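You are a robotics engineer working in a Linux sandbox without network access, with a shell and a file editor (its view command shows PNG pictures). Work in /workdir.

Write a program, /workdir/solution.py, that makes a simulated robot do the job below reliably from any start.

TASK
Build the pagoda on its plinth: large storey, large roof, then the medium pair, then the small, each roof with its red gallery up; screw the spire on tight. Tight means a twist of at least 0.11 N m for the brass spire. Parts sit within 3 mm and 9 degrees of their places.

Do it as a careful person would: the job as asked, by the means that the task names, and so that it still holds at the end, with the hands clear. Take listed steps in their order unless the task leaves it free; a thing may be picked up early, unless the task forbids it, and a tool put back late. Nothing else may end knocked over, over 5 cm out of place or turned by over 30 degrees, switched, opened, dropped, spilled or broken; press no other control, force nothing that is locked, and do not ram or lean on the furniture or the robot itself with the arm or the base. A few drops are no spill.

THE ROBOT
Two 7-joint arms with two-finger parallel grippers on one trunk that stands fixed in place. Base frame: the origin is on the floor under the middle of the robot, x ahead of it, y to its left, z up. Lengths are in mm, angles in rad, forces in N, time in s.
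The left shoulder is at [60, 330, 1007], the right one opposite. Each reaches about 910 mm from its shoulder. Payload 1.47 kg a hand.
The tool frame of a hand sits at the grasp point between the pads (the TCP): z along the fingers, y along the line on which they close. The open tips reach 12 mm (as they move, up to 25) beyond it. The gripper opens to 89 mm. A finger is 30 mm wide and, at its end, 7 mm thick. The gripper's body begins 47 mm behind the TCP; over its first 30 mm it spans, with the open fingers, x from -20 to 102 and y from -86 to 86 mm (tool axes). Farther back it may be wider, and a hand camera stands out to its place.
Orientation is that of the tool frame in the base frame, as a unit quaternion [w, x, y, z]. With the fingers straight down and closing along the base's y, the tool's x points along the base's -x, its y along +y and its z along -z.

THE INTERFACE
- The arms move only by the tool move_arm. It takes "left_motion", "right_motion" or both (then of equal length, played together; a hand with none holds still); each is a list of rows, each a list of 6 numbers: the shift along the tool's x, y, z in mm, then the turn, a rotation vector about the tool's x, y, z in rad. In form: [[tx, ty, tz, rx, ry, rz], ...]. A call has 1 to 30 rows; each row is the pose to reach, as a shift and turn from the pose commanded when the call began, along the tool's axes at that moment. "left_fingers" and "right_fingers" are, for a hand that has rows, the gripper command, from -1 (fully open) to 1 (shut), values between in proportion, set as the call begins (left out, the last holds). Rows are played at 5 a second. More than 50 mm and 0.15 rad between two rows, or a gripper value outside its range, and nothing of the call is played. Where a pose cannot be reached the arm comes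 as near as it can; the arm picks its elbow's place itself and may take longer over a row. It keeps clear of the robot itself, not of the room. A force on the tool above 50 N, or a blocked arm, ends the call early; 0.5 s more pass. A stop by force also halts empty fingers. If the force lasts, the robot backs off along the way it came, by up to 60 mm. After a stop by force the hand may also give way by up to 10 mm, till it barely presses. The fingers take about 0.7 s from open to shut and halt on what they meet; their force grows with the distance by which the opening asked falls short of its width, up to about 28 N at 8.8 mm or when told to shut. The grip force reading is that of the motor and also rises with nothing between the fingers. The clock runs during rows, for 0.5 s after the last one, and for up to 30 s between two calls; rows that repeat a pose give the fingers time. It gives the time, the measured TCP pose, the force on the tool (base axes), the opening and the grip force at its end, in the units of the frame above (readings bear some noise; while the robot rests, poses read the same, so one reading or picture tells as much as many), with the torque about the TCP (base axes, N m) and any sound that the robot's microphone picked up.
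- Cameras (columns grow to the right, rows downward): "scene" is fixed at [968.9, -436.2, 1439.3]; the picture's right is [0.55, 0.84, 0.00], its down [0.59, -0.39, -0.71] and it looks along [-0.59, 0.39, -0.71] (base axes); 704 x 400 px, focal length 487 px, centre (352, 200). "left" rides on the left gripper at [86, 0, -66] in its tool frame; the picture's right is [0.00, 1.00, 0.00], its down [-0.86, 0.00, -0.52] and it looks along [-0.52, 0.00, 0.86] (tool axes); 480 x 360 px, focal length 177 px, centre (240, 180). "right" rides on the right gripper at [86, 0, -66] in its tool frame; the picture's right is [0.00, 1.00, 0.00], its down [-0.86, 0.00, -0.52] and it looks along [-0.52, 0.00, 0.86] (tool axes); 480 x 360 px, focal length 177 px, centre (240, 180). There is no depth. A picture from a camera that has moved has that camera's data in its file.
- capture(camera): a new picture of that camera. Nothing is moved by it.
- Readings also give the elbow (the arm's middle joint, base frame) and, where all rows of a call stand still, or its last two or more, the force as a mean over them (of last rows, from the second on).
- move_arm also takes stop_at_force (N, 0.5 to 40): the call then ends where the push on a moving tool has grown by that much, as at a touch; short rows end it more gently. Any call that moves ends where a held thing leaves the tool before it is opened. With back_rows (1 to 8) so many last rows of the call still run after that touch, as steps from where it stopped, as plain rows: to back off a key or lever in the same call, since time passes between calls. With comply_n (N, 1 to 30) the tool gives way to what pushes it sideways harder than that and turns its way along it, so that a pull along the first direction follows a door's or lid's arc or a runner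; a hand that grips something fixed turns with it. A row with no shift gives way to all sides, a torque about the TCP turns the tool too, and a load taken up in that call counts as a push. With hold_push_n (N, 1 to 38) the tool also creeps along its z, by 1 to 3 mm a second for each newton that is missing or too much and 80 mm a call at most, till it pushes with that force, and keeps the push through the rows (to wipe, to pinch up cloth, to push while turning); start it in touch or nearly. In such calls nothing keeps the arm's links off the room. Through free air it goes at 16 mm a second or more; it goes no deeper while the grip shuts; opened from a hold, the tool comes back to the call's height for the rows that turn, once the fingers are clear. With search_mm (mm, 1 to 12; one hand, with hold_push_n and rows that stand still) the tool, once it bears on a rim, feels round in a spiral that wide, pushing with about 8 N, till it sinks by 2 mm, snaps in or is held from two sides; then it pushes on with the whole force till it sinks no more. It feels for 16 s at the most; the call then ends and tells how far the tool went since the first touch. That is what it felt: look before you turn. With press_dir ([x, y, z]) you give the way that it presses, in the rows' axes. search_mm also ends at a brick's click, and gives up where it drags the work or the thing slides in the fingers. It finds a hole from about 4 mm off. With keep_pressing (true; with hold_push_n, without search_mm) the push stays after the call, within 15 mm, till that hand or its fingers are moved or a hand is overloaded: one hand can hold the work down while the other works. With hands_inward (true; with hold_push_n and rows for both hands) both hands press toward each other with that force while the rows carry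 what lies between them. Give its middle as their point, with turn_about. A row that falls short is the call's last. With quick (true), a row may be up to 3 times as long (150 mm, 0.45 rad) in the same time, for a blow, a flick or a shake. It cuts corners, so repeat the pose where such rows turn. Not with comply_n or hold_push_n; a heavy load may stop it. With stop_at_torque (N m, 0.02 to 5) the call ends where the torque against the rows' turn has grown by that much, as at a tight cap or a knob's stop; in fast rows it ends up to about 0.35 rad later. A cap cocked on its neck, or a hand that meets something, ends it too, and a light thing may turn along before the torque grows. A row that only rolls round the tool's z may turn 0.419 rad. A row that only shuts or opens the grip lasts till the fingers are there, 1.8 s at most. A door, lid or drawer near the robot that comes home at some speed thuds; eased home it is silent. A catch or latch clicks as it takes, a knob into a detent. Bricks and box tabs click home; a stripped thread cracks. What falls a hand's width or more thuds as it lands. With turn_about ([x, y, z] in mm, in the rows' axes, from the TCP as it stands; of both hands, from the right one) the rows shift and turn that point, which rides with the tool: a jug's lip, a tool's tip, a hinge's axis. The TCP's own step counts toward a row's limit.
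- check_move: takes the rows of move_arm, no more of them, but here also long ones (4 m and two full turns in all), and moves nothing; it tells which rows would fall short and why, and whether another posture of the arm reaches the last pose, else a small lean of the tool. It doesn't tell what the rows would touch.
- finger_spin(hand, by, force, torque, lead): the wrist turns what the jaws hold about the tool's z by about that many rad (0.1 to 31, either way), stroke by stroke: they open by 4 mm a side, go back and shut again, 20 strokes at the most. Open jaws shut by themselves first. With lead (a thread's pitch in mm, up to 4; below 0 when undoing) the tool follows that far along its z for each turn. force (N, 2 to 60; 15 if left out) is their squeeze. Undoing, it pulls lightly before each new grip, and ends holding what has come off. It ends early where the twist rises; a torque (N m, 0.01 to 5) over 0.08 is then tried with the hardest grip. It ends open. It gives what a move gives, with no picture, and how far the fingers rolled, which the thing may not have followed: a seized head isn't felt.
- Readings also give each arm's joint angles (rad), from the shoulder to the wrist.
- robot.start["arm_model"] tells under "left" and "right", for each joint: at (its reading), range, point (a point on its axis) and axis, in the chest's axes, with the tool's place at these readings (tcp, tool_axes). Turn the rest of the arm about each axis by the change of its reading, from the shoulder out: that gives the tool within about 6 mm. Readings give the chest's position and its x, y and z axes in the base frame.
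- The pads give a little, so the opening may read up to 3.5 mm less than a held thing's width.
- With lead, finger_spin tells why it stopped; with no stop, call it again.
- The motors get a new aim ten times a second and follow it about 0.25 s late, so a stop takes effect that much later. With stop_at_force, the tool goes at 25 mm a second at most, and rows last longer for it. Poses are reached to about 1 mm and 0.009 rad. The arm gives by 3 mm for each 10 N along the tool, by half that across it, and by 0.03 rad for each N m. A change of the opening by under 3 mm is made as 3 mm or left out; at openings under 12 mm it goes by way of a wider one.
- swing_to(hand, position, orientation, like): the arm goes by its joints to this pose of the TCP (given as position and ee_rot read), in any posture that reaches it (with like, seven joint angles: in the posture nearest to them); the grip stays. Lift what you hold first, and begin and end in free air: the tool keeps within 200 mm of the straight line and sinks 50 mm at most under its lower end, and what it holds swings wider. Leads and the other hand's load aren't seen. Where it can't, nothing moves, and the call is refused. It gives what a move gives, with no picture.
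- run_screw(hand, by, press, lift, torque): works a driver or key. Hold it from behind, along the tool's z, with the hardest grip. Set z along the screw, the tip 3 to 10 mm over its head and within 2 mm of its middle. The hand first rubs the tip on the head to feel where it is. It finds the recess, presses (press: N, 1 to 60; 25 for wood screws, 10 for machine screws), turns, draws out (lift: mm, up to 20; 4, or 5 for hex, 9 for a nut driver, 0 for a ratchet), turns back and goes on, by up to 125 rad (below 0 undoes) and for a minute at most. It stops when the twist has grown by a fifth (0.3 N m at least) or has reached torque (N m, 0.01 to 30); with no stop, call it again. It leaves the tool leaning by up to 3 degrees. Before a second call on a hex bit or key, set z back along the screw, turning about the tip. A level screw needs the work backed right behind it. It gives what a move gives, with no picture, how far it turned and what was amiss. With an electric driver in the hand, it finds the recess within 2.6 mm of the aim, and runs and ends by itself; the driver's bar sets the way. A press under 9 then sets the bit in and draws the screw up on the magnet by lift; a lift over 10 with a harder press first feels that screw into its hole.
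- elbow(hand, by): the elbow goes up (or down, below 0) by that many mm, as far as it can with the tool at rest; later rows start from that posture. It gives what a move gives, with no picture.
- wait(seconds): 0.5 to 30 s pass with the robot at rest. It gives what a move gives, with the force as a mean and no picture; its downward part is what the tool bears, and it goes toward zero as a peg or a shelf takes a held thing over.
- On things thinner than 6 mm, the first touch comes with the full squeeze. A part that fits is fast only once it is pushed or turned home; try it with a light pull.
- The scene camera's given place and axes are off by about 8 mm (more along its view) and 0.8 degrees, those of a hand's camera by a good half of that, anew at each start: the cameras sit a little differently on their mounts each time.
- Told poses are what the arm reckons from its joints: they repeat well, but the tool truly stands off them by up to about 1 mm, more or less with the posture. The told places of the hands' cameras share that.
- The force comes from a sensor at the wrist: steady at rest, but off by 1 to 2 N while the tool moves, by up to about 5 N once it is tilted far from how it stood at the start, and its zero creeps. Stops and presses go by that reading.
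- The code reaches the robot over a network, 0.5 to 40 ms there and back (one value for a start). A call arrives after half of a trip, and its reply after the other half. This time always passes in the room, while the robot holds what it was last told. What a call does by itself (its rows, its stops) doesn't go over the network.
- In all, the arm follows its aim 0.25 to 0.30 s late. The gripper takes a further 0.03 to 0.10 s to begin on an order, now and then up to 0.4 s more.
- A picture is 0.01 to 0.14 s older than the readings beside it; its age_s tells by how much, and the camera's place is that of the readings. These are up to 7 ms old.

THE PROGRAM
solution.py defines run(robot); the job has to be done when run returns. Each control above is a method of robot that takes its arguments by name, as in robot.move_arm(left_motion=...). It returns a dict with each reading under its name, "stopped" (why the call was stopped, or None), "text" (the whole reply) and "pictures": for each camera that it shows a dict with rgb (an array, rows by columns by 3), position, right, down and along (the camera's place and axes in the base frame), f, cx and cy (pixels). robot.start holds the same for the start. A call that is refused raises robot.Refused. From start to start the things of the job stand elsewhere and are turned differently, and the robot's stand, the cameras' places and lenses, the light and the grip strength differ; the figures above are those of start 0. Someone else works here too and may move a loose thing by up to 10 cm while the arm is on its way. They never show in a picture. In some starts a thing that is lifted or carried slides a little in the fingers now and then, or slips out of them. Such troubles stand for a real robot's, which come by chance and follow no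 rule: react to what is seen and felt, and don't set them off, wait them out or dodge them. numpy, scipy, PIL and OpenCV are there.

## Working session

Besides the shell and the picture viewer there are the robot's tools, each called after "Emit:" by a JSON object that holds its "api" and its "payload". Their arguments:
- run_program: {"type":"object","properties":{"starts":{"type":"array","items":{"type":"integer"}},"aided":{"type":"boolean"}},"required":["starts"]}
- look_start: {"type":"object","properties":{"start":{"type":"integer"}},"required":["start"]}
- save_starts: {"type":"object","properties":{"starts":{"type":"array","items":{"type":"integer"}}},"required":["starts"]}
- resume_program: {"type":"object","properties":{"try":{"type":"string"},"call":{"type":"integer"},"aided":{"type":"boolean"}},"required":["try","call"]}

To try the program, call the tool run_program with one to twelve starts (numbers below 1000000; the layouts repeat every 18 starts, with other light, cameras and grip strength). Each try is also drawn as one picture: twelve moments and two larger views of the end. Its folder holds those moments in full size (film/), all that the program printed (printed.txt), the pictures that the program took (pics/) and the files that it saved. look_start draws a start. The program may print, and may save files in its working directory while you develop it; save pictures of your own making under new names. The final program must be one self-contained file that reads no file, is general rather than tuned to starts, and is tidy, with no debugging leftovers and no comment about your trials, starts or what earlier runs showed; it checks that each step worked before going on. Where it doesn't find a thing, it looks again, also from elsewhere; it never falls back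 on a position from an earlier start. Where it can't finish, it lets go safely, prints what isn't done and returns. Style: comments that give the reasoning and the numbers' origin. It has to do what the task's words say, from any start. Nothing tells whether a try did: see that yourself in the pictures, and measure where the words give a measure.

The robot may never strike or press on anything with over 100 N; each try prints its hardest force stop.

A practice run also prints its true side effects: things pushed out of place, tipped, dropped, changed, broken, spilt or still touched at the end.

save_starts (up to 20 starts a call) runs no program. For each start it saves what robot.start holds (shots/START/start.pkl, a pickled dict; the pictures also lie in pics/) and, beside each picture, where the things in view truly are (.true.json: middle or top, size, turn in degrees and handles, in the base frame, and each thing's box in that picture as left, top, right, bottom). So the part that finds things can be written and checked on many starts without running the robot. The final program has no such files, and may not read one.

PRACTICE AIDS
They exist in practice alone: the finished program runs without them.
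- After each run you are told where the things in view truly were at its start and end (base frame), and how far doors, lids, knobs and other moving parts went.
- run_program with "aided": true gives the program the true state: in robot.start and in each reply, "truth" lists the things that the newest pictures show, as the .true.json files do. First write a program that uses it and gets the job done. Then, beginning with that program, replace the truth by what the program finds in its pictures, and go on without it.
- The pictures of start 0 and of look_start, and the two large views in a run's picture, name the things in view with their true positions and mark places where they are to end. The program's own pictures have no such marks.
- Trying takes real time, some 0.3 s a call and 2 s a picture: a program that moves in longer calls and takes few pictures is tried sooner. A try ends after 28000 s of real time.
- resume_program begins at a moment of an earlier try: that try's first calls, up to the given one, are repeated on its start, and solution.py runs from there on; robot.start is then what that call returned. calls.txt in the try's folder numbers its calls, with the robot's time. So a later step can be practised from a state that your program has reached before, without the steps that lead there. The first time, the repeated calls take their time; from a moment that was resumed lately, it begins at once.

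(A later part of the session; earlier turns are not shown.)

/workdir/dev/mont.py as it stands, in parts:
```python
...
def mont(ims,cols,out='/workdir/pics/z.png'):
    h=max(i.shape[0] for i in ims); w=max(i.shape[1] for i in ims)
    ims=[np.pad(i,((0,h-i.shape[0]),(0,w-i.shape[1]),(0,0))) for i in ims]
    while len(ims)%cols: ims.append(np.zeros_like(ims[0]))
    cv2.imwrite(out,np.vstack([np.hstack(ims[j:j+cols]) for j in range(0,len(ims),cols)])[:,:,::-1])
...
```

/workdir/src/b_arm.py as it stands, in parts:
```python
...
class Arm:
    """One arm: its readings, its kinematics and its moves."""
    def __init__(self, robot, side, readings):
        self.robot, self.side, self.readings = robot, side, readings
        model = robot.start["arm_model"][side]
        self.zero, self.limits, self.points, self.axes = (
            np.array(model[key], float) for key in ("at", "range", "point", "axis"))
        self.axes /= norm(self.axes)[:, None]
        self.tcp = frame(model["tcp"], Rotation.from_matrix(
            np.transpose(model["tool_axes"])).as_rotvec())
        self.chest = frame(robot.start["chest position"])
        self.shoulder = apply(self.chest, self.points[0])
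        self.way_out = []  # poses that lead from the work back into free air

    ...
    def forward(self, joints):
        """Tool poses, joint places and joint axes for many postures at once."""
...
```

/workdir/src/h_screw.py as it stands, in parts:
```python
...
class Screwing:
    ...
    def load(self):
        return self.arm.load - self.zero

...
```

```bash
cd /workdir; awk '$1>=215' runs/049_start143/log.txt | cut -c1-230 | head -120; cat runs/049_start143/printed.txt | tail -5
```

```text
215  408   saw spire [0.59] res [0.37] moved [0.  0.5 0.8] [ 0.   0.  -0.8]
217  412   grip 26.0 25.0
219  416      > move_arm heard: thud | stopped in row 13 (right hand): the held thing left the tool; the commanded pose is now the measured one
219  416   give up 0.0 152 130
220  418 TROUBLE a move was stopped in row 13 (right hand): the held thing left the tool
222  420   plan right 50 1.02 [ 0.52  0.13  0.17  1.71 -0.02  1.31 -0.7 ] 0.0
232  431   saw plinth [0.56 0.48 0.49 0.48] res [0.39 0.47 0.43 0.32] moved [2.5 1.3 1.1] [ 0.1 -0.2 -0.3]
232  431   on post? spire 0.02/0.8 [  5.  -0. -10.] Y 0.01/0.9 [ -3. -10.  -1.] n 0.02/1.0 [-27.   1.  18.] n 0.03/1.0 [3. 2. 2.] Y
232  431   find spire [0.19]MISSING
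232  431   poor spire [0.0, 0.0, 0.0, np.float64(0.47)]
232  431   fallen False [682. -36. 752.] [145.  90. 125.] [ 5.2  -1.23]
232  431   plan right 50 0.81 [ 0.57  0.27  0.45  1.55 -0.12  1.35 -0.36] 0.0
241  448   on post? spire 0.02/0.8 [ 2. 12.  6.] n 0.01/1.0 [ 2. -8.  7.] n 0.00/0.1 [0. 0. 0.] Y 0.03/1.0 [4. 2. 4.] Y
241  448   find spire [0.21 0.1 ]MISSING
241  448   poor spire [0.0, 0.0, 0.0, np.float64(0.52)]
241  448   fallen False [694. -27. 786.] [105.  80.  19.] [  6.27   4.28  -3.14 -18.3  -18.84 -19.72 -21.99 -22.34]
241  448   plan right 49 0.35 [ 0.72  0.24 -0.17  1.56  0.04  1.34 -0.86] 0.0
250  462   on post? spire 0.04/1.0 [-4.  3.  8.] Y 0.02/1.0 [-0.  0.  5.] Y 0.03/1.0 [-2. -1.  3.] Y 0.02/1.0 [7. 3. 9.] Y
250  462   find spire [0.24]MISSING
250  462   poor spire [np.float64(0.38), 0.0, np.float64(0.63), np.float64(0.42)]
250  462   saw spire [0.38 0.63 0.42] res [0.67 0.95 0.7 ] moved [-1.1 -0.6 -4.4] [-6.8 -0.7  1.5]
250  462   fallen True [688. -34. 769.] [177.  88.  93.] [14.26 11.99  0.96 -6.15]
250  462   plan right 1 0.34 [-0.75 -0.78  0.03  2.37  0.02  1.56  2.06] 0.47
257  482 RELAY
258  482   spots [[444.0, 30.0], [438.0, -42.0], [486.0, 87.0]]
258  482   plan right 1 0.24 [-0.73 -0.78  0.02  2.37  0.02  1.56  2.07] 0.0
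259  489 RELAY by shove
259  489   plan right 1 0.26 [-0.78 -0.78  0.05  2.37  0.03  1.56  2.05] 0.0
260  496   plan right 183 5.98 [ 1.16  0.55 -1.06  1.59  0.94  1.2  -1.42] 0.59
269  515   saw spire [0.36] res [0.35] moved [ 1.  -0.  -0.2] [ 0.  -0.  -2.3]
271  516   poor spire [np.float64(0.31)]
271  516 TROUBLE the spire is not where it should be
273  521   plan right 50 0.96 [ 1.09  0.15 -0.45  1.69  0.07  1.31 -0.77] 0.19
282  531   saw plinth [0.57 0.47 0.51 0.49] res [0.38 0.47 0.45 0.32] moved [-0.1  0.   1. ] [ 0.2 -0.1 -0.1]
282  531   on post? spire 0.02/1.0 [-3.  6.  4.] Y 0.01/0.9 [-3. -9. -1.] n 0.03/0.7 [ -4.  -3. -13.] n 0.03/0.8 [ 0.  1. -1.] Y
282  531   find spire [0.19]MISSING
282  531   poor spire [0.0, 0.0, 0.0, np.float64(0.45)]
282  531   fallen False [682. -32. 750.] [153.  90. 117.] [  6.59   6.16   4.83 -13.26]
282  531   plan right 50 2.69 [ 0.53  0.34 -0.05  1.42  0.02  1.38 -0.92] 0.0
291  547   on post? spire 0.06/1.0 [1. 0. 8.] Y 0.03/0.9 [ 2.  3. -7.] Y 0.02/1.0 [-4. -3.  1.] Y 0.04/1.0 [3. 2. 3.] Y
291  547   find spire [0.25]MISSING
291  547   poor spire [np.float64(0.33), 0.0, np.float64(0.38), np.float64(0.46)]
291  547   saw spire [0.33 0.38 0.46] res [0.8  0.35 0.57] moved [1.4 0.9 4.7] [ 5.5  1.1 -0.7]
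291  547   fallen True [689. -35. 770.] [172.  92.  98.] [13.82 12.04 11.91  8.66  3.99  3.78]
291  547   plan right 5 0.33 [-0.42 -0.8  -0.17  2.37 -0.12  1.57 -1.94] 0.43
296  560 RELAY
297  560   spots [[444.0, 30.0], [438.0, -42.0], [486.0, 87.0]]
297  560   plan right 4 0.12 [-0.7  -0.78  0.    2.37  0.    1.56 -1.05] 0.0
298  568   plan right 227 5.18 [-2.12 -0.4   2.35  1.73  1.09  0.99  1.58] 0.51
306  584   poor spire [np.float64(0.22)]
306  584 TROUBLE the spire is not where it should be
308  588   plan right 22 0.73 [-1.8  -0.64  2.11  1.25  0.54  1.53  2.14] 0.06
317  597   saw plinth [0.5  0.56 0.57 0.52] res [0.5  0.55 0.56 0.48] moved [ 0.2 -0.6  0. ] [ 0.3 -0.1  0.3]
317  597   on post? spire 0.02/0.8 [ 2. -1. -3.] Y 0.01/0.9 [ 1. -5.  0.] Y 0.05/0.5 [-1. -2.  7.] Y 0.03/1.0 [3. 2. 2.] Y
317  597   find spire [0.31]MISSING
317  597   poor spire [np.float64(0.36), 0.0, 0.0, np.float64(0.5)]
317  597   fallen False [688. -38. 770.] [179.  90.  89.] [12.65 11.63  9.68  5.67 -0.93 -2.43]
317  597   plan right 50 2.21 [ 0.79  0.37 -0.4   1.41  0.14  1.39 -1.  ] 0.39
332  620   on post? spire 0.06/1.0 [1. 1. 9.] Y 0.03/0.9 [ 2.  4. -7.] Y 0.02/1.0 [-4. -3.  3.] Y 0.03/1.0 [7. 4. 8.] Y
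332  620   find spire [0.31]MISSING
332  620   poor spire [np.float64(0.3), 0.0, np.float64(0.38), np.float64(0.47)]
332  620   fallen False [688. -35. 769.] [171.  90.  99.] [13.   11.69  9.85  4.97  3.69  2.92  0.91  0.75]
332  620   plan right 49 0.37 [ 0.77  0.25 -0.24  1.56  0.06  1.34 -0.87] 0.41
341  636   on post? spire 0.05/1.0 [-5.  4.  9.] Y 0.03/0.8 [ 6. -0. -2.] Y 0.03/1.0 [-2. -0.  4.] Y 0.04/0.6 [  6.  -2. -14.] n
341  636   find spire [0.18]MISSING
341  636   poor spire [np.float64(0.38), 0.0, np.float64(0.57), np.float64(0.43)]
341  636   saw spire [0.38 0.57 0.43] res [0.37 0.17 1.49] moved [-0.  -0.6 -5.5] [-9.3  1.7 -0.5]
341  636   fallen False [688. -35. 769.] [179.  90.  90.] [11.23 -0.03]
341  636   plan right 3 0.5 [-0.75 -0.78  0.03  2.37  0.02  1.56 -0.03] 0.46
347  654   plan left 14 0.83 [ 0.17  0.21 -0.    1.61  0.    1.33 -2.37] 0.0
357  668   on post? spire 0.00/0.0 [0. 0. 0.] Y 0.00/0.0 [0. 0. 0.] Y 0.00/0.0 [0. 0. 0.] Y 0.03/0.9 [11.  1. -7.] n
357  668   find spire [0.3 0.1]MISSING
357  668   poor spire [np.float64(0.43), 0.0, 0.0, np.float64(0.38)]
357  668   fallen False [688. -32. 769.] [180.  90.  90.] [14.38 11.38  7.39  7.08  4.58  4.49  4.31  4.    2.88 -3.05]
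357  668   plan left 10 1.34 [ 0.22  0.58  0.76  1.21 -0.39  1.5  -2.39] 0.0
366  683   on post? spire 0.13/0.3 [  5.  -1. -11.] Y 0.01/1.0 [ 0. -4.  6.] Y 0.02/0.8 [ 0.  0. -5.] Y 0.02/0.9 [ 0.  2. -0.] Y
366  683   find spire [0.38]MISSING
366  683   poor spire [np.float64(0.4), np.float64(0.23), np.float64(0.33), np.float64(0.49)]
366  683   fallen False [688. -39. 769.] [178.  90.  88.] [12.29 11.71 10.93  8.23  7.2   4.29]
366  683   plan left 14 0.8 [-0.88  0.34  0.72  1.52 -0.22  1.37 -2.68] 0.0
376  702   on post? spire 0.00/0.0 [0. 0. 0.] Y 0.00/0.0 [0. 0. 0.] Y 0.00/0.0 [0. 0. 0.] Y 0.03/1.0 [2. 3. 2.] Y
376  702   find spire []MISSING
376  702 TROUBLE the spire is not to be found
377  705   plan left 15 0.87 [ 0.31  0.31  0.33  1.48 -0.1   1.37 -1.89] 0.0
387  717   saw plinth [0.53 0.52 0.59 0.49] res [0.42 0.43 0.26 0.35] moved [-0.6  0.   0.5] [ 0.2 -0.   0.2]
387  717   on post? spire 0.03/1.0 [-4. -4.  3.] Y 0.02/0.8 [-1.  1. -3.] Y 0.02/1.0 [-5. -4.  1.] Y 0.02/1.0 [2. 3. 3.] Y
387  717   find spire [0.35]MISSING
387  717   poor spire [np.float64(0.4), np.float64(0.19), 0.0, np.float64(0.55)]
387  717   fallen False [690. -27. 769.] [177.  90.  87.] [14.03 13.11 12.33  7.86]
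387  717   plan left 37 2.27 [ 0.72  0.18 -0.04  1.64  0.01  1.32  0.51] 0.0
395  733   on post? spire 0.02/1.0 [-3. -4.  3.] Y 0.02/1.0 [4. 1. 2.] Y 0.02/1.0 [-6.  0. 10.] Y 0.03/0.8 [ 0.  1. -2.] Y
395  733   find spire [0.17]MISSING
395  733   poor spire [0.0, 0.0, np.float64(0.58), np.float64(0.47)]
395  733   fallen False [688. -34. 768.] [176.  90.  94.] [19.34  8.36]
395  733   plan left 35 0.9 [ 0.41  0.28  0.21  1.51 -0.06  1.36  0.45] 0.0
404  748   on post? spire 0.03/1.0 [ 2. -2.  7.] Y 0.02/0.8 [  2.  -3. -11.] Y 0.03/1.0 [-3.  5. 12.] Y 0.03/1.0 [4. 3. 4.] Y
404  748   find spire [0.42](array([691., -21.]), np.float64(-0.2))
404  748   poor spire [0.0, np.float64(0.52), np.float64(0.32), np.float64(0.49)]
404  748   fallen False [687. -35. 769.] [171.  90.  99.] [17.97 17.84 14.8  14.68 12.72  1.11]
404  748   plan left 42 0.57 [ 0.72 -0.07 -0.51  1.93 -0.04  1.28  0.83] 0.0
413  765   on post? spire 0.03/0.8 [-1.  6.  5.] Y 0.04/0.9 [ -4.   4. -10.] n 0.00/0.2 [0. 0. 0.] Y 0.03/1.0 [4. 3. 5.] Y
413  765   find spire [0.3  0.05]MISSING
413  765   poor spire [np.float64(0.27), np.float64(0.19), np.float64(0.3), 0.0]
413  765   fallen False [690. 161. 782.] [139.  90.  49.] [ 5.19  4.8   4.5   3.14  2.15  2.12  1.9   1.47  0.74  0.39 -4.27 -5.69]
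413  765   plan left 10 1.79 [ 0.18  0.6   0.83  1.2  -0.43  1.51 -2.37] 0.0
424  788   on post? spire 0.06/0.5 [-4. -4. -2.] Y 0.02/0.8 [ 5.  3. -2.] Y 0.03/0.8 [ 3.  3. -9.] Y 0.03/1.0 [2. 2. 1.] Y
424  788   find spire [0.38]MISSING
424  788   poor spire [np.float64(0.35), np.float64(0.25), np.float64(0.29), np.float64(0.52)]
424  788   fallen False [688. -39. 769.] [179.  90.  89.] [11.79 10.39  9.52  8.73  1.74  1.71  0.81 -5.01]
424  788   plan left 14 0.47 [-0.91  0.34  0.75  1.52 -0.24  1.37 -2.67] 0.0
434  807   on post? spire 0.00/0.0 [0. 0. 0.] Y 0.00/0.0 [0. 0. 0.] Y 0.00/0.0 [0. 0. 0.] Y 0.03/1.0 [2. 2. 1.] Y
434  807   find spire [0.17]MISSING
434  807   poor spire [0.0, 0.0, 0.0, np.float64(0.49)]
434  807   fallen False [699. -23. 796.] [106.  78.  20.] [6.59 5.21 4.11 3.98]
434  807 TROUBLE the spire is not to be found
435  810   plan left 36 0.73 [ 0.23  0.04  0.38  1.81 -0.02  1.29  0.44] 0.0
436  813 ASTRAY [-0.12  0.03  0.42  1.83 -0.01  1.29 -0.02] [-0.44  0.04  0.74  1.83 -0.03  1.29 -0.01]
445  823   saw plinth [0.58 0.52 0.58 0.49] res [0.34 0.36 0.34 0.3 ] moved [-0.1  0.5  0.1] [ 0.3 -0.1 -0.3]
445  823   on post? spire 0.06/0.5 [-3.  2.  8.] Y 0.04/0.8 [  2.  -3. -12.] Y 0.03/0.9 [ 2.  4. -2.] Y 0.03/1.0 [4. 3. 5.] Y
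445  823   find spire [0.19 0.04]MISSING
Mishap: the spire is not to be found.
436  813 ASTRAY [-0.12  0.03  0.42  1.83 -0.01  1.29 -0.02] [-0.44  0.04  0.74  1.83 -0.03  1.29 -0.01]
Mishap: the spire is not to be found.
Not done, as the spire is not to be found. Still to be fitted: spire
calls 491 t 910.8 cpu 295 real 1444
```

View /workdir/runs/049_start143/film.png

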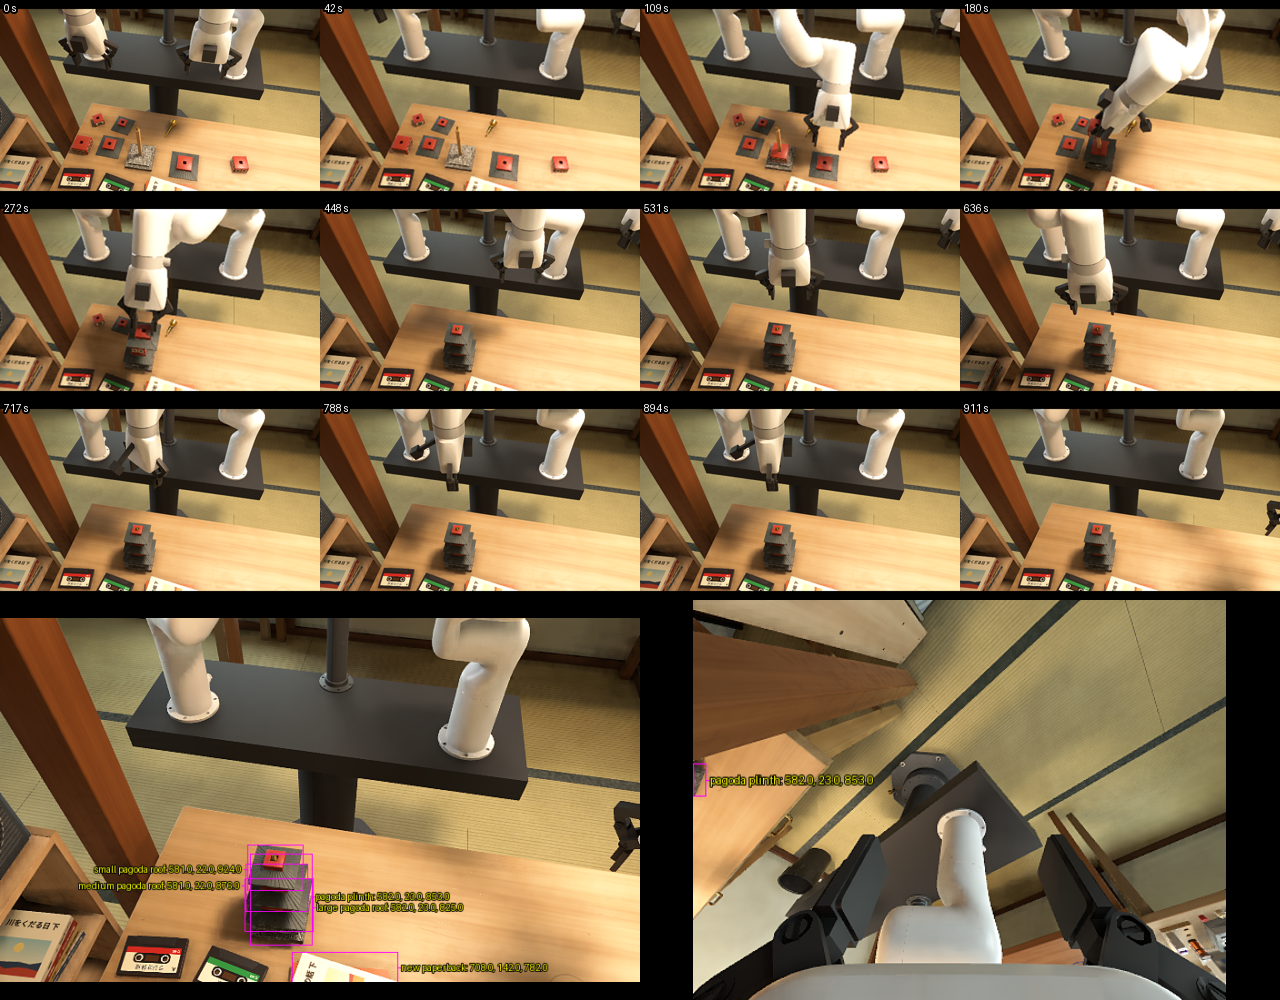

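```bash
cd /workdir && awk '$1>=200 && $1<=220' runs/049_start143/log.txt | cut -c1-200; sed -n 212,236p runs/049_start143/calls.txt | cut -c1-260; ls runs/049_start143/pics | grep png | awk 'NR>60' | tr '\n' ' ' | cut -c1-1500; cat dev/mont.py | head -20; cat src/e_grasps.py
```

```text
200  376    lower 150 -> 153.3 [-0.2  1.   0.7]
204  378   on post? small roof 0.59/1.0 [0. 0. 0.] Y 0.72/1.0 [ 1.  0. -1.] Y
204  378 spire
204  378   state 204
204  378   plan left 0 0.11 [ 0.13 -0.94 -0.47  2.35 -0.38  1.67 -2.64] 0.0
207  389   plan right 100 2.84 [ 0.5   0.44  0.41  1.41 -0.03  1.39 -1.95] 0.43
213  407   saw spire [0.69] res [0.28] moved [ 2.4 -1.8 -0.5] [ 0.   0.  -0.5]
215  408   saw spire [0.59] res [0.37] moved [0.  0.5 0.8] [ 0.   0.  -0.8]
217  412   grip 26.0 25.0
219  416      > move_arm heard: thud | stopped in row 13 (right hand): the held thing left the tool; the commanded pose is now the measured one
219  416   give up 0.0 152 130
220  418 TROUBLE a move was stopped in row 13 (right hand): the held thing left the tool
212 407.0 s move_arm
213 407.0 s capture
214 408.2 s move_arm
215 408.3 s capture
216 410.4 s move_arm
217 411.7 s move_arm
218 413.0 s move_arm
219 416.2 s move_arm
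220 417.5 s move_arm
221 418.5 s move_arm
222 420.4 s move_arm
223 422.4 s swing_to
224 423.5 s swing_to
225 424.8 s swing_to
226 425.7 s move_arm
227 425.8 s capture
228 428.5 s move_arm
229 428.5 s capture
230 431.1 s move_arm
231 431.1 s capture
232 431.1 s capture
233 439.5 s swing_to
234 441.5 s swing_to
235 442.4 s move_arm
236 442.4 s capture
267_right.png 268_scene.png 272_right.png 274_right.png 276_right.png 277_scene.png 281_right.png 283_right.png 285_right.png 286_scene.png 294_scene.png 306_right.png 308_right.png 314_right.png 316_right.png 318_right.png 319_scene.png 323_right.png 325_right.png 327_right.png 328_scene.png 334_scene.png 343_right.png 349_right.png 352_right.png 354_right.png 355_scene.png 365_right.png 367_right.png 369_right.png 370_scene.png 374_right.png 376_right.png 378_right.png 379_scene.png 390_left.png 392_left.png 394_left.png 395_scene.png 399_left.png 401_left.png 403_left.png 404_scene.png 409_left.png 411_left.png 413_left.png 414_scene.png 420_left.png 422_left.png 424_left.png 425_scene.png 428_left.png 430_left.png 432_left.png 433_scene.png 437_left.png 439_left.png 441_left.png 442_scene.png 446_left.png 448_left.png 450_left.png 451_scene.png 457_left.png 459_left.png 461_left.png 462_scene.png 467_left.png 469_left.png 471_left.png 472_scene.png 478_left.png 480_left.png 482_left.png 483_scene.png 488_left.png 490_left.png 492_left.png 493_scene.png 497_left.png 499_left.png 501_left.png 502_scene.png 505_left.png 507_left.png 509_left.png 510_scene.png 514_left.png 516_left.png 518_left.png 519_scene.png 523_left.png 525_left.png 527_left.png 528_scene.png 
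import pickle,sys,cv2,numpy as np
def mont(ims,cols,out='/workdir/pics/z.png'):
    h=max(i.shape[0] for i in ims); w=max(i.shape[1] for i in ims)
    ims=[np.pad(i,((0,h-i.shape[0]),(0,w-i.shape[1]),(0,0))) for i in ims]
    while len(ims)%cols: ims.append(np.zeros_like(ims[0]))
    cv2.imwrite(out,np.vstack([np.hstack(ims[j:j+cols]) for j in range(0,len(ims),cols)])[:,:,::-1])
if __name__=='__main__':
    S=pickle.load(open(sys.argv[1]+'/shots.pkl','rb'))
    idx=eval(sys.argv[2]); cols=int(sys.argv[3]); z=float(sys.argv[4]); crop=eval(sys.argv[5]) if len(sys.argv)>5 else (0,0,999,999)
    ims=[]
    for i in idx:
        a=S[i]['rgb'][crop[1]:crop[3],crop[0]:crop[2]]
        a=cv2.resize(a,None,fx=z,fy=z,interpolation=cv2.INTER_CUBIC)
        cv2.putText(a,f"{i} {S[i]['tag']}",(4,14),0,.5,(255,255,0),1); ims.append(a)
    mont(ims,cols)
# ---- Ways to hold and carry the parts. A way is (grasp, cost, the tool's route).

LOW = 42  # a carried part passes 12 mm over the waiting parts and the books
CARRY = POST_TOP + 22  # height of its underside on the way over the post
SPARE = 16  # the open fingers leave 8 mm on either side


def quarter_turns(pose, count=4):
    return [pose @ turn(k * 2 * math.pi / count * Z) for k in range(count)]


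def from_above(grip, lowest, tilt=0.0, back=0.0):
    """The tool, tilted toward x and this far behind the z axis, its pads' corner at lowest."""
    height = lowest + tip_reach(grip) * math.cos(tilt) + 15 * abs(math.sin(tilt))
    return frame([-back, 0, height]) @ tool(0, tilt)


def grasps_for(part, seat):
    """Tool poses, in the part's frame, with which it can go down to its seat, and their costs."""
    if part.kind == "spire":
        # Across the cup the pads end 2 mm under its base, so that they clear the gallery.
        across = frame([7 - tip_reach(part.grip), 0, 13], 90 * DEG * Y)
        return [(across @ turn(math.pi * Z), 0), (across, 1), (from_above(part.grip, 4), 0)]
    lowest = 13.5 if part.kind == "roof" else 0.4 * part.height  # 13.5: just over the tiles
    # Over a low seat the post would run into the palm; at 33 degrees it passes ahead of it.
    leans = [(33, 13, 0)] if seat < 100 else [(30, 8, 0), (12, 0, 0.2), (-25, -4, 0.8)]
    return [(from_above(part.grip, lowest, tilt * DEG, back), cost) for tilt, back, cost in leans]


def raised(grip, height):
    """The tool, drawn upward in the plane of its pads."""
    return shifted(grip, height * (Z - grip[2, 1] * grip[:3, 1]))


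def descent(grip):
    """Down to a grip from over the post's top; at that height the arms reach 620 mm ahead."""
    high = raised(grip, CARRY)
    return [shifted(high, -np.clip(high[0, 3] - 620, 0, 100) * X), raised(grip, 100), grip]


def pickups(part, seat):
    """Grasps, costs and grips with the pads about level and the hand above them."""
    alike = quarter_turns(part.pose)
    if part.kind == "storey":  # it is the same upside down
        alike += quarter_turns(part.pose @ frame(part.height * Z, math.pi * X))
    outer = (part.grip + SPARE) / 2 + 7
    tips = list(itertools.product((-15, 15), (-outer, outer), [tip_reach(part.grip + SPARE)]))
    for (grasp, cost), pose in itertools.product(grasps_for(part, seat), alike):
        grip = pose @ grasp
        slant = abs(grip[2, 1])
        if slant < 0.45 and grip[2, 2] < -0.45 and apply(grip, tips)[:, 2].min() > TABLE_Z + 1:
            yield grasp, cost + 3 * slant, grip


def berth(part):
    """The part clears the large roof from this far off the post, however both are turned."""
    return max(0.71 * part.width, part.height) + 0.71 * 92 + 10


def detour(part, pagoda, spot):
    """Four places that lead the part round the pagoda, the last of them at the spot."""
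    post = complex(*pagoda.middle[:2])
    start, end = complex(*part.middle[:2]) - post, complex(*spot) - post
    arc = start * (end / start) ** np.linspace(0, 1, 4)
    arc = post + arc * np.maximum(1, berth(part) / np.abs(arc))
    return np.c_[arc.real, arc.imag]


def low_carry(grip, part, places, yaw):
    """Tool poses that take the part low through the places, so that a fall is short."""
    held = shifted(grip, -part.middle * (1, 1, 0))
    yaws = np.linspace(0, math.remainder(yaw, 2 * math.pi), len(places))
    return [frame([*place, LOW], turned * Z) @ held for place, turned in zip(places, yaws)]


def yaw_between(a, b):
    """How far the line on which the fingers close turns from tool pose a to b."""
    return math.atan2(b[1, 1], b[0, 1]) - math.atan2(a[1, 1], a[0, 1])


def risers(part, bench):
    """The five best paths to a place beside the pagoda at which to rise, with their costs.

    What falls from the post's height tumbles 100 mm or more, so the table's edges should be far.
    """
    def cost(path):
        return (max(0, 240 - min(path[-1] - bench.corner)) / 100
                + norm(np.diff(path, axis=0)).sum() / 400)

    paths = [detour(part, bench.pagoda, bench.pagoda.middle[:2] + berth(part) * pose[:2, 0])
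             for pose in quarter_turns(np.eye(4), 12)]
    return [(path, cost(path)) for path in sorted(paths, key=cost)[:5]]


def viewpoints(part, foot, grasp):
    """Two poses of a held part from which the camera sees past it to the post, in stereo."""
    if abs(grasp[2, 2]) < 0.5:  # with a level hand the camera looks down beyond the part
        ahead, aside, height = -65, 50, CARRY - 8
    else:  # otherwise under it; the more so, the lower the camera hangs
        ahead, aside, height = part.width / 2 + (15 if grasp[0, 2] < 0.1 else -5), 28, CARRY
    return [foot @ frame([ahead, side * aside, height]) for side in (-1, 1)]


def ways_to_post(part, bench):
    """Low across the table, up beside the pagoda, past both viewpoints and down the post."""
    pagoda, spire = bench.pagoda, part.kind == "spire"
    seat, paths = pagoda.height + 6 * spire, risers(part, bench)
    feet = quarter_turns(pagoda.levelled(pagoda.pose), 16 if spire else 4)
    for (grasp, cost, grip), foot in itertools.product(pickups(part, seat), feet):
        high = viewpoints(part, foot, grasp) + [shifted(foot, CARRY * Z), shifted(foot, seat * Z)]
        high = [pose @ grasp for pose in high]
        for path, risk in paths:
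            low = low_carry(grip, part, path, yaw_between(grip, high[0]))
            risen = shifted(high[0], (low[-1] - high[0])[:3, 3] * (1, 1, 0))
            yield grasp, cost + risk, [*descent(grip), *low, risen, *high]
        # Where the arm has no room low down, the part has to rise on the spot.
        rise = [raised(grip, height) for height in np.linspace(LOW, CARRY + 20, 5)]
        yield grasp, cost + 4, [*descent(grip), *rise, *high]


def ways_to_spots(part, bench, spots):
    """To put the part down elsewhere, lying as it does now and turned in any way."""
    rest, spire = part.rest_near(part.pose), part.kind == "spire"
    # 12 mm over the table, in its middle or in the spire's cup.
    waist = np.linalg.inv(rest) @ frame([*apply(rest, 12 * Z)[:2], TABLE_Z + 12])
    # Close to the pagoda the hand has to lean sideways; only a storey is tall enough for that.
    leans = np.radians([-20, 0, 20] if part.kind == "storey" else [0])
    for side, tilt, lean in itertools.product(
            quarter_turns(waist, 2 if spire else 4), np.radians([-40, -20, 0, 20, 40]), leans):
        grasp = side @ turn(lean * X) @ from_above(
            part.span(side), -8 if spire else 1.5, tilt, 12 * math.sin(tilt))
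        grip = part.pose @ grasp
        if abs(grip[2, 1]) > 0.45:
            continue
        for (rank, spot), yaw in itertools.product(enumerate(spots), np.arange(0, 360, 45) * DEG):
            down = frame([*spot, 0], yaw * Z) @ rest @ grasp
            low = low_carry(grip, part, detour(part, bench.pagoda, spot), yaw_between(grip, down))
            awry = part.overturned * abs(math.sin(yaw))  # the next move is easiest straight ahead
            cost = 0.1 * rank + abs(tilt) + 6 * abs(lean) + 3 * awry
            yield grasp, cost, [*descent(grip), *low, shifted(down, LOW * Z), down]


def ways_to_flip(roof, bench):
    """To right a roof that lies on its gallery: one pad scoops up an eave till it topples."""
    for pose, side in itertools.product(quarter_turns(roof.pose), (-1, 1)):
        eave = apply(pose, (-roof.width / 2, 0, 3))
        under = frame(eave - 10 * Z, math.atan2(pose[1, 0], pose[0, 0]) * Z)
        # Leaning sideways by 40 degrees, the open hand's knuckle stays 20 mm over the table.
        hand = tool(0, 40 * DEG) @ frame([-FULL_OPENING / 2, 0, -tip_reach(FULL_OPENING)],
                                         side * 90 * DEG * Z)
        # The arc is a little flatter than the eave's own, so that the pad stays under it.
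        rise = TABLE_Z + roof.width - 8 - eave[2]
        arc = [(11 + 1.15 * roof.width * share, 0, rise * share * (2 - share))
               for share in np.linspace(0, 1.3, 9)]
        path = [(-6, 0, 0), *arc, (arc[-1][0], 0, CARRY)]
        landing = apply(under, 1.7 * roof.width * X)[:2]
        gaps_to = [norm(thing.middle[:2] - landing) - 0.6 * (roof.width + thing.width)
                   for thing in bench.things if thing is not roof]  # the pagoda comes first
        edge = min(landing - bench.corner)
        if eave[2] > TABLE_Z + 18.5 and gaps_to[0] > 0 and edge > roof.width / 2:
            cost = abs(edge - 170) / 100 + max(0, -min(gaps_to)) / 30 + 3 * abs(pose[2, 1])
            first, *scoop = (under @ frame(place) @ hand for place in path)
            yield np.linalg.inv(pose) @ first, cost, descent(first) + scoop



def ways_to_shove(part, bench):
    """To push a part that can't be gripped 80 mm into the open, with the shut fingers' flat."""
    outline = apply(part.pose, part.shape.edges[:, :3])
    obstacles = bench.planner.pagoda + bench.planner.loose
    for lane in quarter_turns(frame([*part.middle[:2], TABLE_Z]), 24):  # along each lane's y
        shifts = np.linspace(20, 80, 4)[:, None, None] * lane[:3, 1]
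        room = gaps(outline + shifts, 0, obstacles).min(1)
        landing = apply(lane, 80 * Y)[:2]
        if room.min() < 0 or min(landing - bench.corner) < 70:
            continue
        cost = norm(landing - bench.handy_spot) / 100 - min(room[-1], 50) / 25
        behind = apply(np.linalg.inv(lane), outline)[:, 1].min() - 7  # a finger is 7 thick
        for tilt, aside in itertools.product(np.radians([-45, -25, 0, 25, 45]), (-12, 0, 12)):
            hand = from_above(0, 3, tilt, tip_reach(0) * math.sin(tilt) + aside)
            first, last = (lane @ frame((behind + y) * Y) @ hand for y in (-SPARE / 2, 80))
            yield (np.linalg.inv(part.pose) @ first, cost + 2 + abs(aside) / 12,
                   [*descent(first), last, shifted(last, CARRY * Z)])
```

```bash
cd /workdir && ls runs/049_start143/pics | grep png | awk 'NR>52 && NR<=62' | tr '\n' ' '; python3 - <<'PY'
import sys; sys.path.insert(0,'dev')
from mont import mont
import cv2,glob,os
fs=sorted(glob.glob('runs/049_start143/pics/*.png'))
names=[os.path.basename(f) for f in fs]
i=names.index('267_right.png')
sel=fs[i-2:i+1]+[f for f in fs if os.path.basename(f)[:3] in ('390','392','394','409','411','413')]
ims=[]
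for f in sel:
    a=cv2.imread(f)[:,:,::-1].copy(); cv2.putText(a,os.path.basename(f),(4,14),0,.5,(255,255,0),1); ims.append(a)
mont(ims,3)
PY
```

```text
227_left.png 229_left.png 237_left.png 238_scene.png 248_right.png 250_right.png 263_right.png 265_right.png 267_right.png 268_scene.png 
```

View /workdir/pics/z.png

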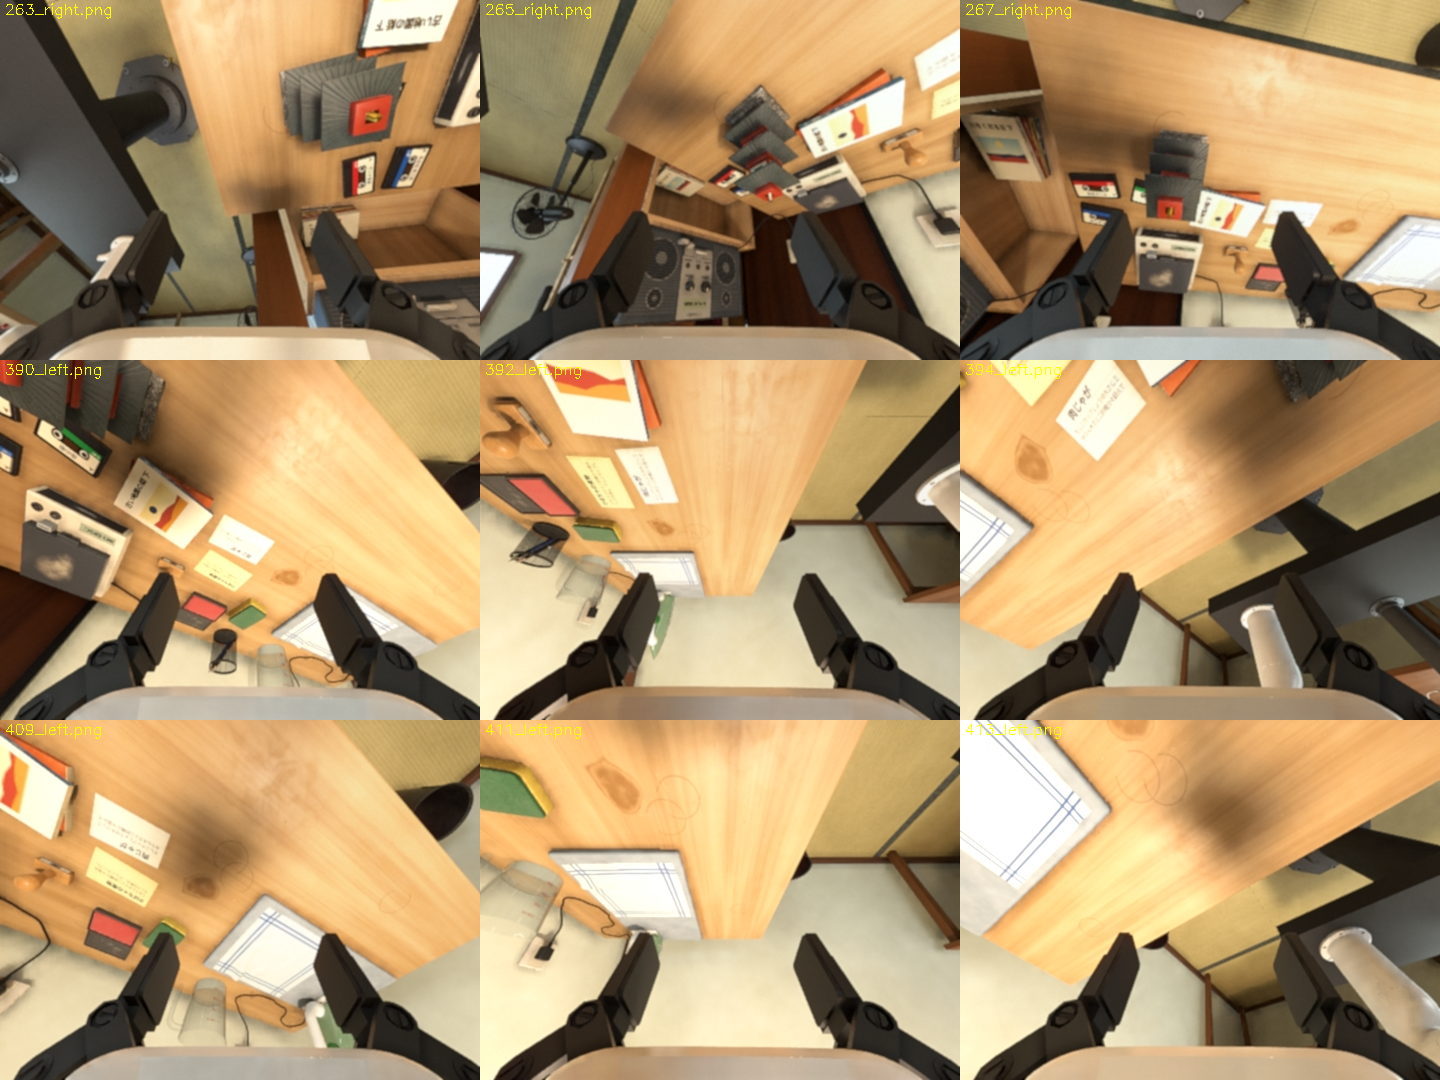

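```bash
cd /workdir && ls runs/049_start143/film; python3 - <<'PY'
import sys; sys.path.insert(0,'dev')
from mont import mont
import cv2,glob,os,pickle,numpy as np
a=cv2.imread('runs/049_start143/film.png')[:,:,::-1][740:830,880:1000]
b=cv2.imread('runs/049_start143/pics/263_right.png')[:,:,::-1][60:150,100:220]
c=cv2.imread('runs/049_start143/pics/267_right.png')[:,:,::-1][0:90,200:320]
d=cv2.imread('runs/049_start143/pics/250_right.png')[:,:,::-1][90:270,120:360]
mont([cv2.resize(x,(600,450),interpolation=cv2.INTER_CUBIC) for x in (a,b,c,d)],2)
import data
from data import *
S=pickle.load(open('runs/049_start143/swings.pkl','rb'))
st=pickle.load(open('runs/049_start143/states.pkl','rb'))[204]
class R: start={'arm_model':st['model'],'chest position':[0,0,1007]}
arm=Arm(R,'right',{})
for s in S:
    if s[0]=='right': print(np.round(s[1],2), arm.forward(np.array([s[1]]))[0][0][:3,3].round()) if 25<S.index(s)<60 else None
print(st['corner'])
PY
```

```text
00_0s.png
01_42s.png
02_109s.png
03_180s.png
04_272s.png
05_448s.png
06_531s.png
07_636s.png
08_717s.png
09_788s.png
10_894s.png
11_911s.png
[-0.1  -0.87 -0.36  2.36 -0.27  1.61 -1.74] [ 252. -489. 1076.]
[ 0.09 -0.69 -0.1   2.13 -0.19  2.   -1.82] [ 243. -381. 1129.]
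[ 0.3  -0.47  0.16  1.92 -0.11  2.15 -1.88] [ 253. -257. 1158.]
[ 0.41 -0.02  0.28  1.66 -0.07  1.77 -1.92] [ 382.  -89. 1094.]
[ 0.96  0.3   0.04  1.83 -1.09  0.79 -1.46] [489. 147. 991.]
[ 0.8   0.24  0.1   1.79 -0.73  0.96 -1.21] [ 511.   69. 1002.]
[ 0.72  0.18  0.07  1.74 -0.36  1.13 -0.96] [ 498.   14. 1009.]
[ 0.39  0.46  0.42  1.29 -0.18  1.43 -2.52] [ 519.   51. 1029.]
[ 0.51  0.36  0.4   1.42 -0.14  1.39 -1.45] [ 449.   92. 1032.]
[ 0.52  0.67  0.73  1.06 -0.43  1.54 -2.17] [ 433.  176. 1030.]
[ 0.61  0.46  0.3   1.31 -0.2   1.44 -1.51] [ 475.   90. 1013.]
[ 0.49  0.58  0.16  1.08 -0.08  1.5  -2.68] [ 579.   19. 1029.]
[ 0.55  0.42  0.24  1.22 -0.17  1.68 -1.63] [ 483.   17. 1055.]
[ 0.66  0.26  0.25  1.37 -0.23  1.86 -0.61] [ 394.   -7. 1083.]
[ 0.6  -0.06  0.19  1.51 -0.3   1.89 -0.32] [ 389. -105. 1177.]
[ 0.13 -0.4   0.5   1.66 -0.34  1.89 -0.07] [ 346. -189. 1240.]
[-0.11 -0.73  0.6   1.81 -0.39  1.9   0.2 ] [ 282. -245. 1274.]
[-0.44 -0.76  0.32  2.09 -0.18  1.73  1.13] [ 303. -389. 1176.]
[-0.76 -0.78  0.04  2.37  0.03  1.56  2.06] [ 252. -490. 1077.]
[-0.76 -0.78  0.04  2.37  0.03  1.56  2.06] [ 252. -490. 1077.]
[-0.78 -0.78  0.06  2.37  0.04  1.56  2.05] [ 252. -490. 1077.]
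[381.0, -228.0]
```

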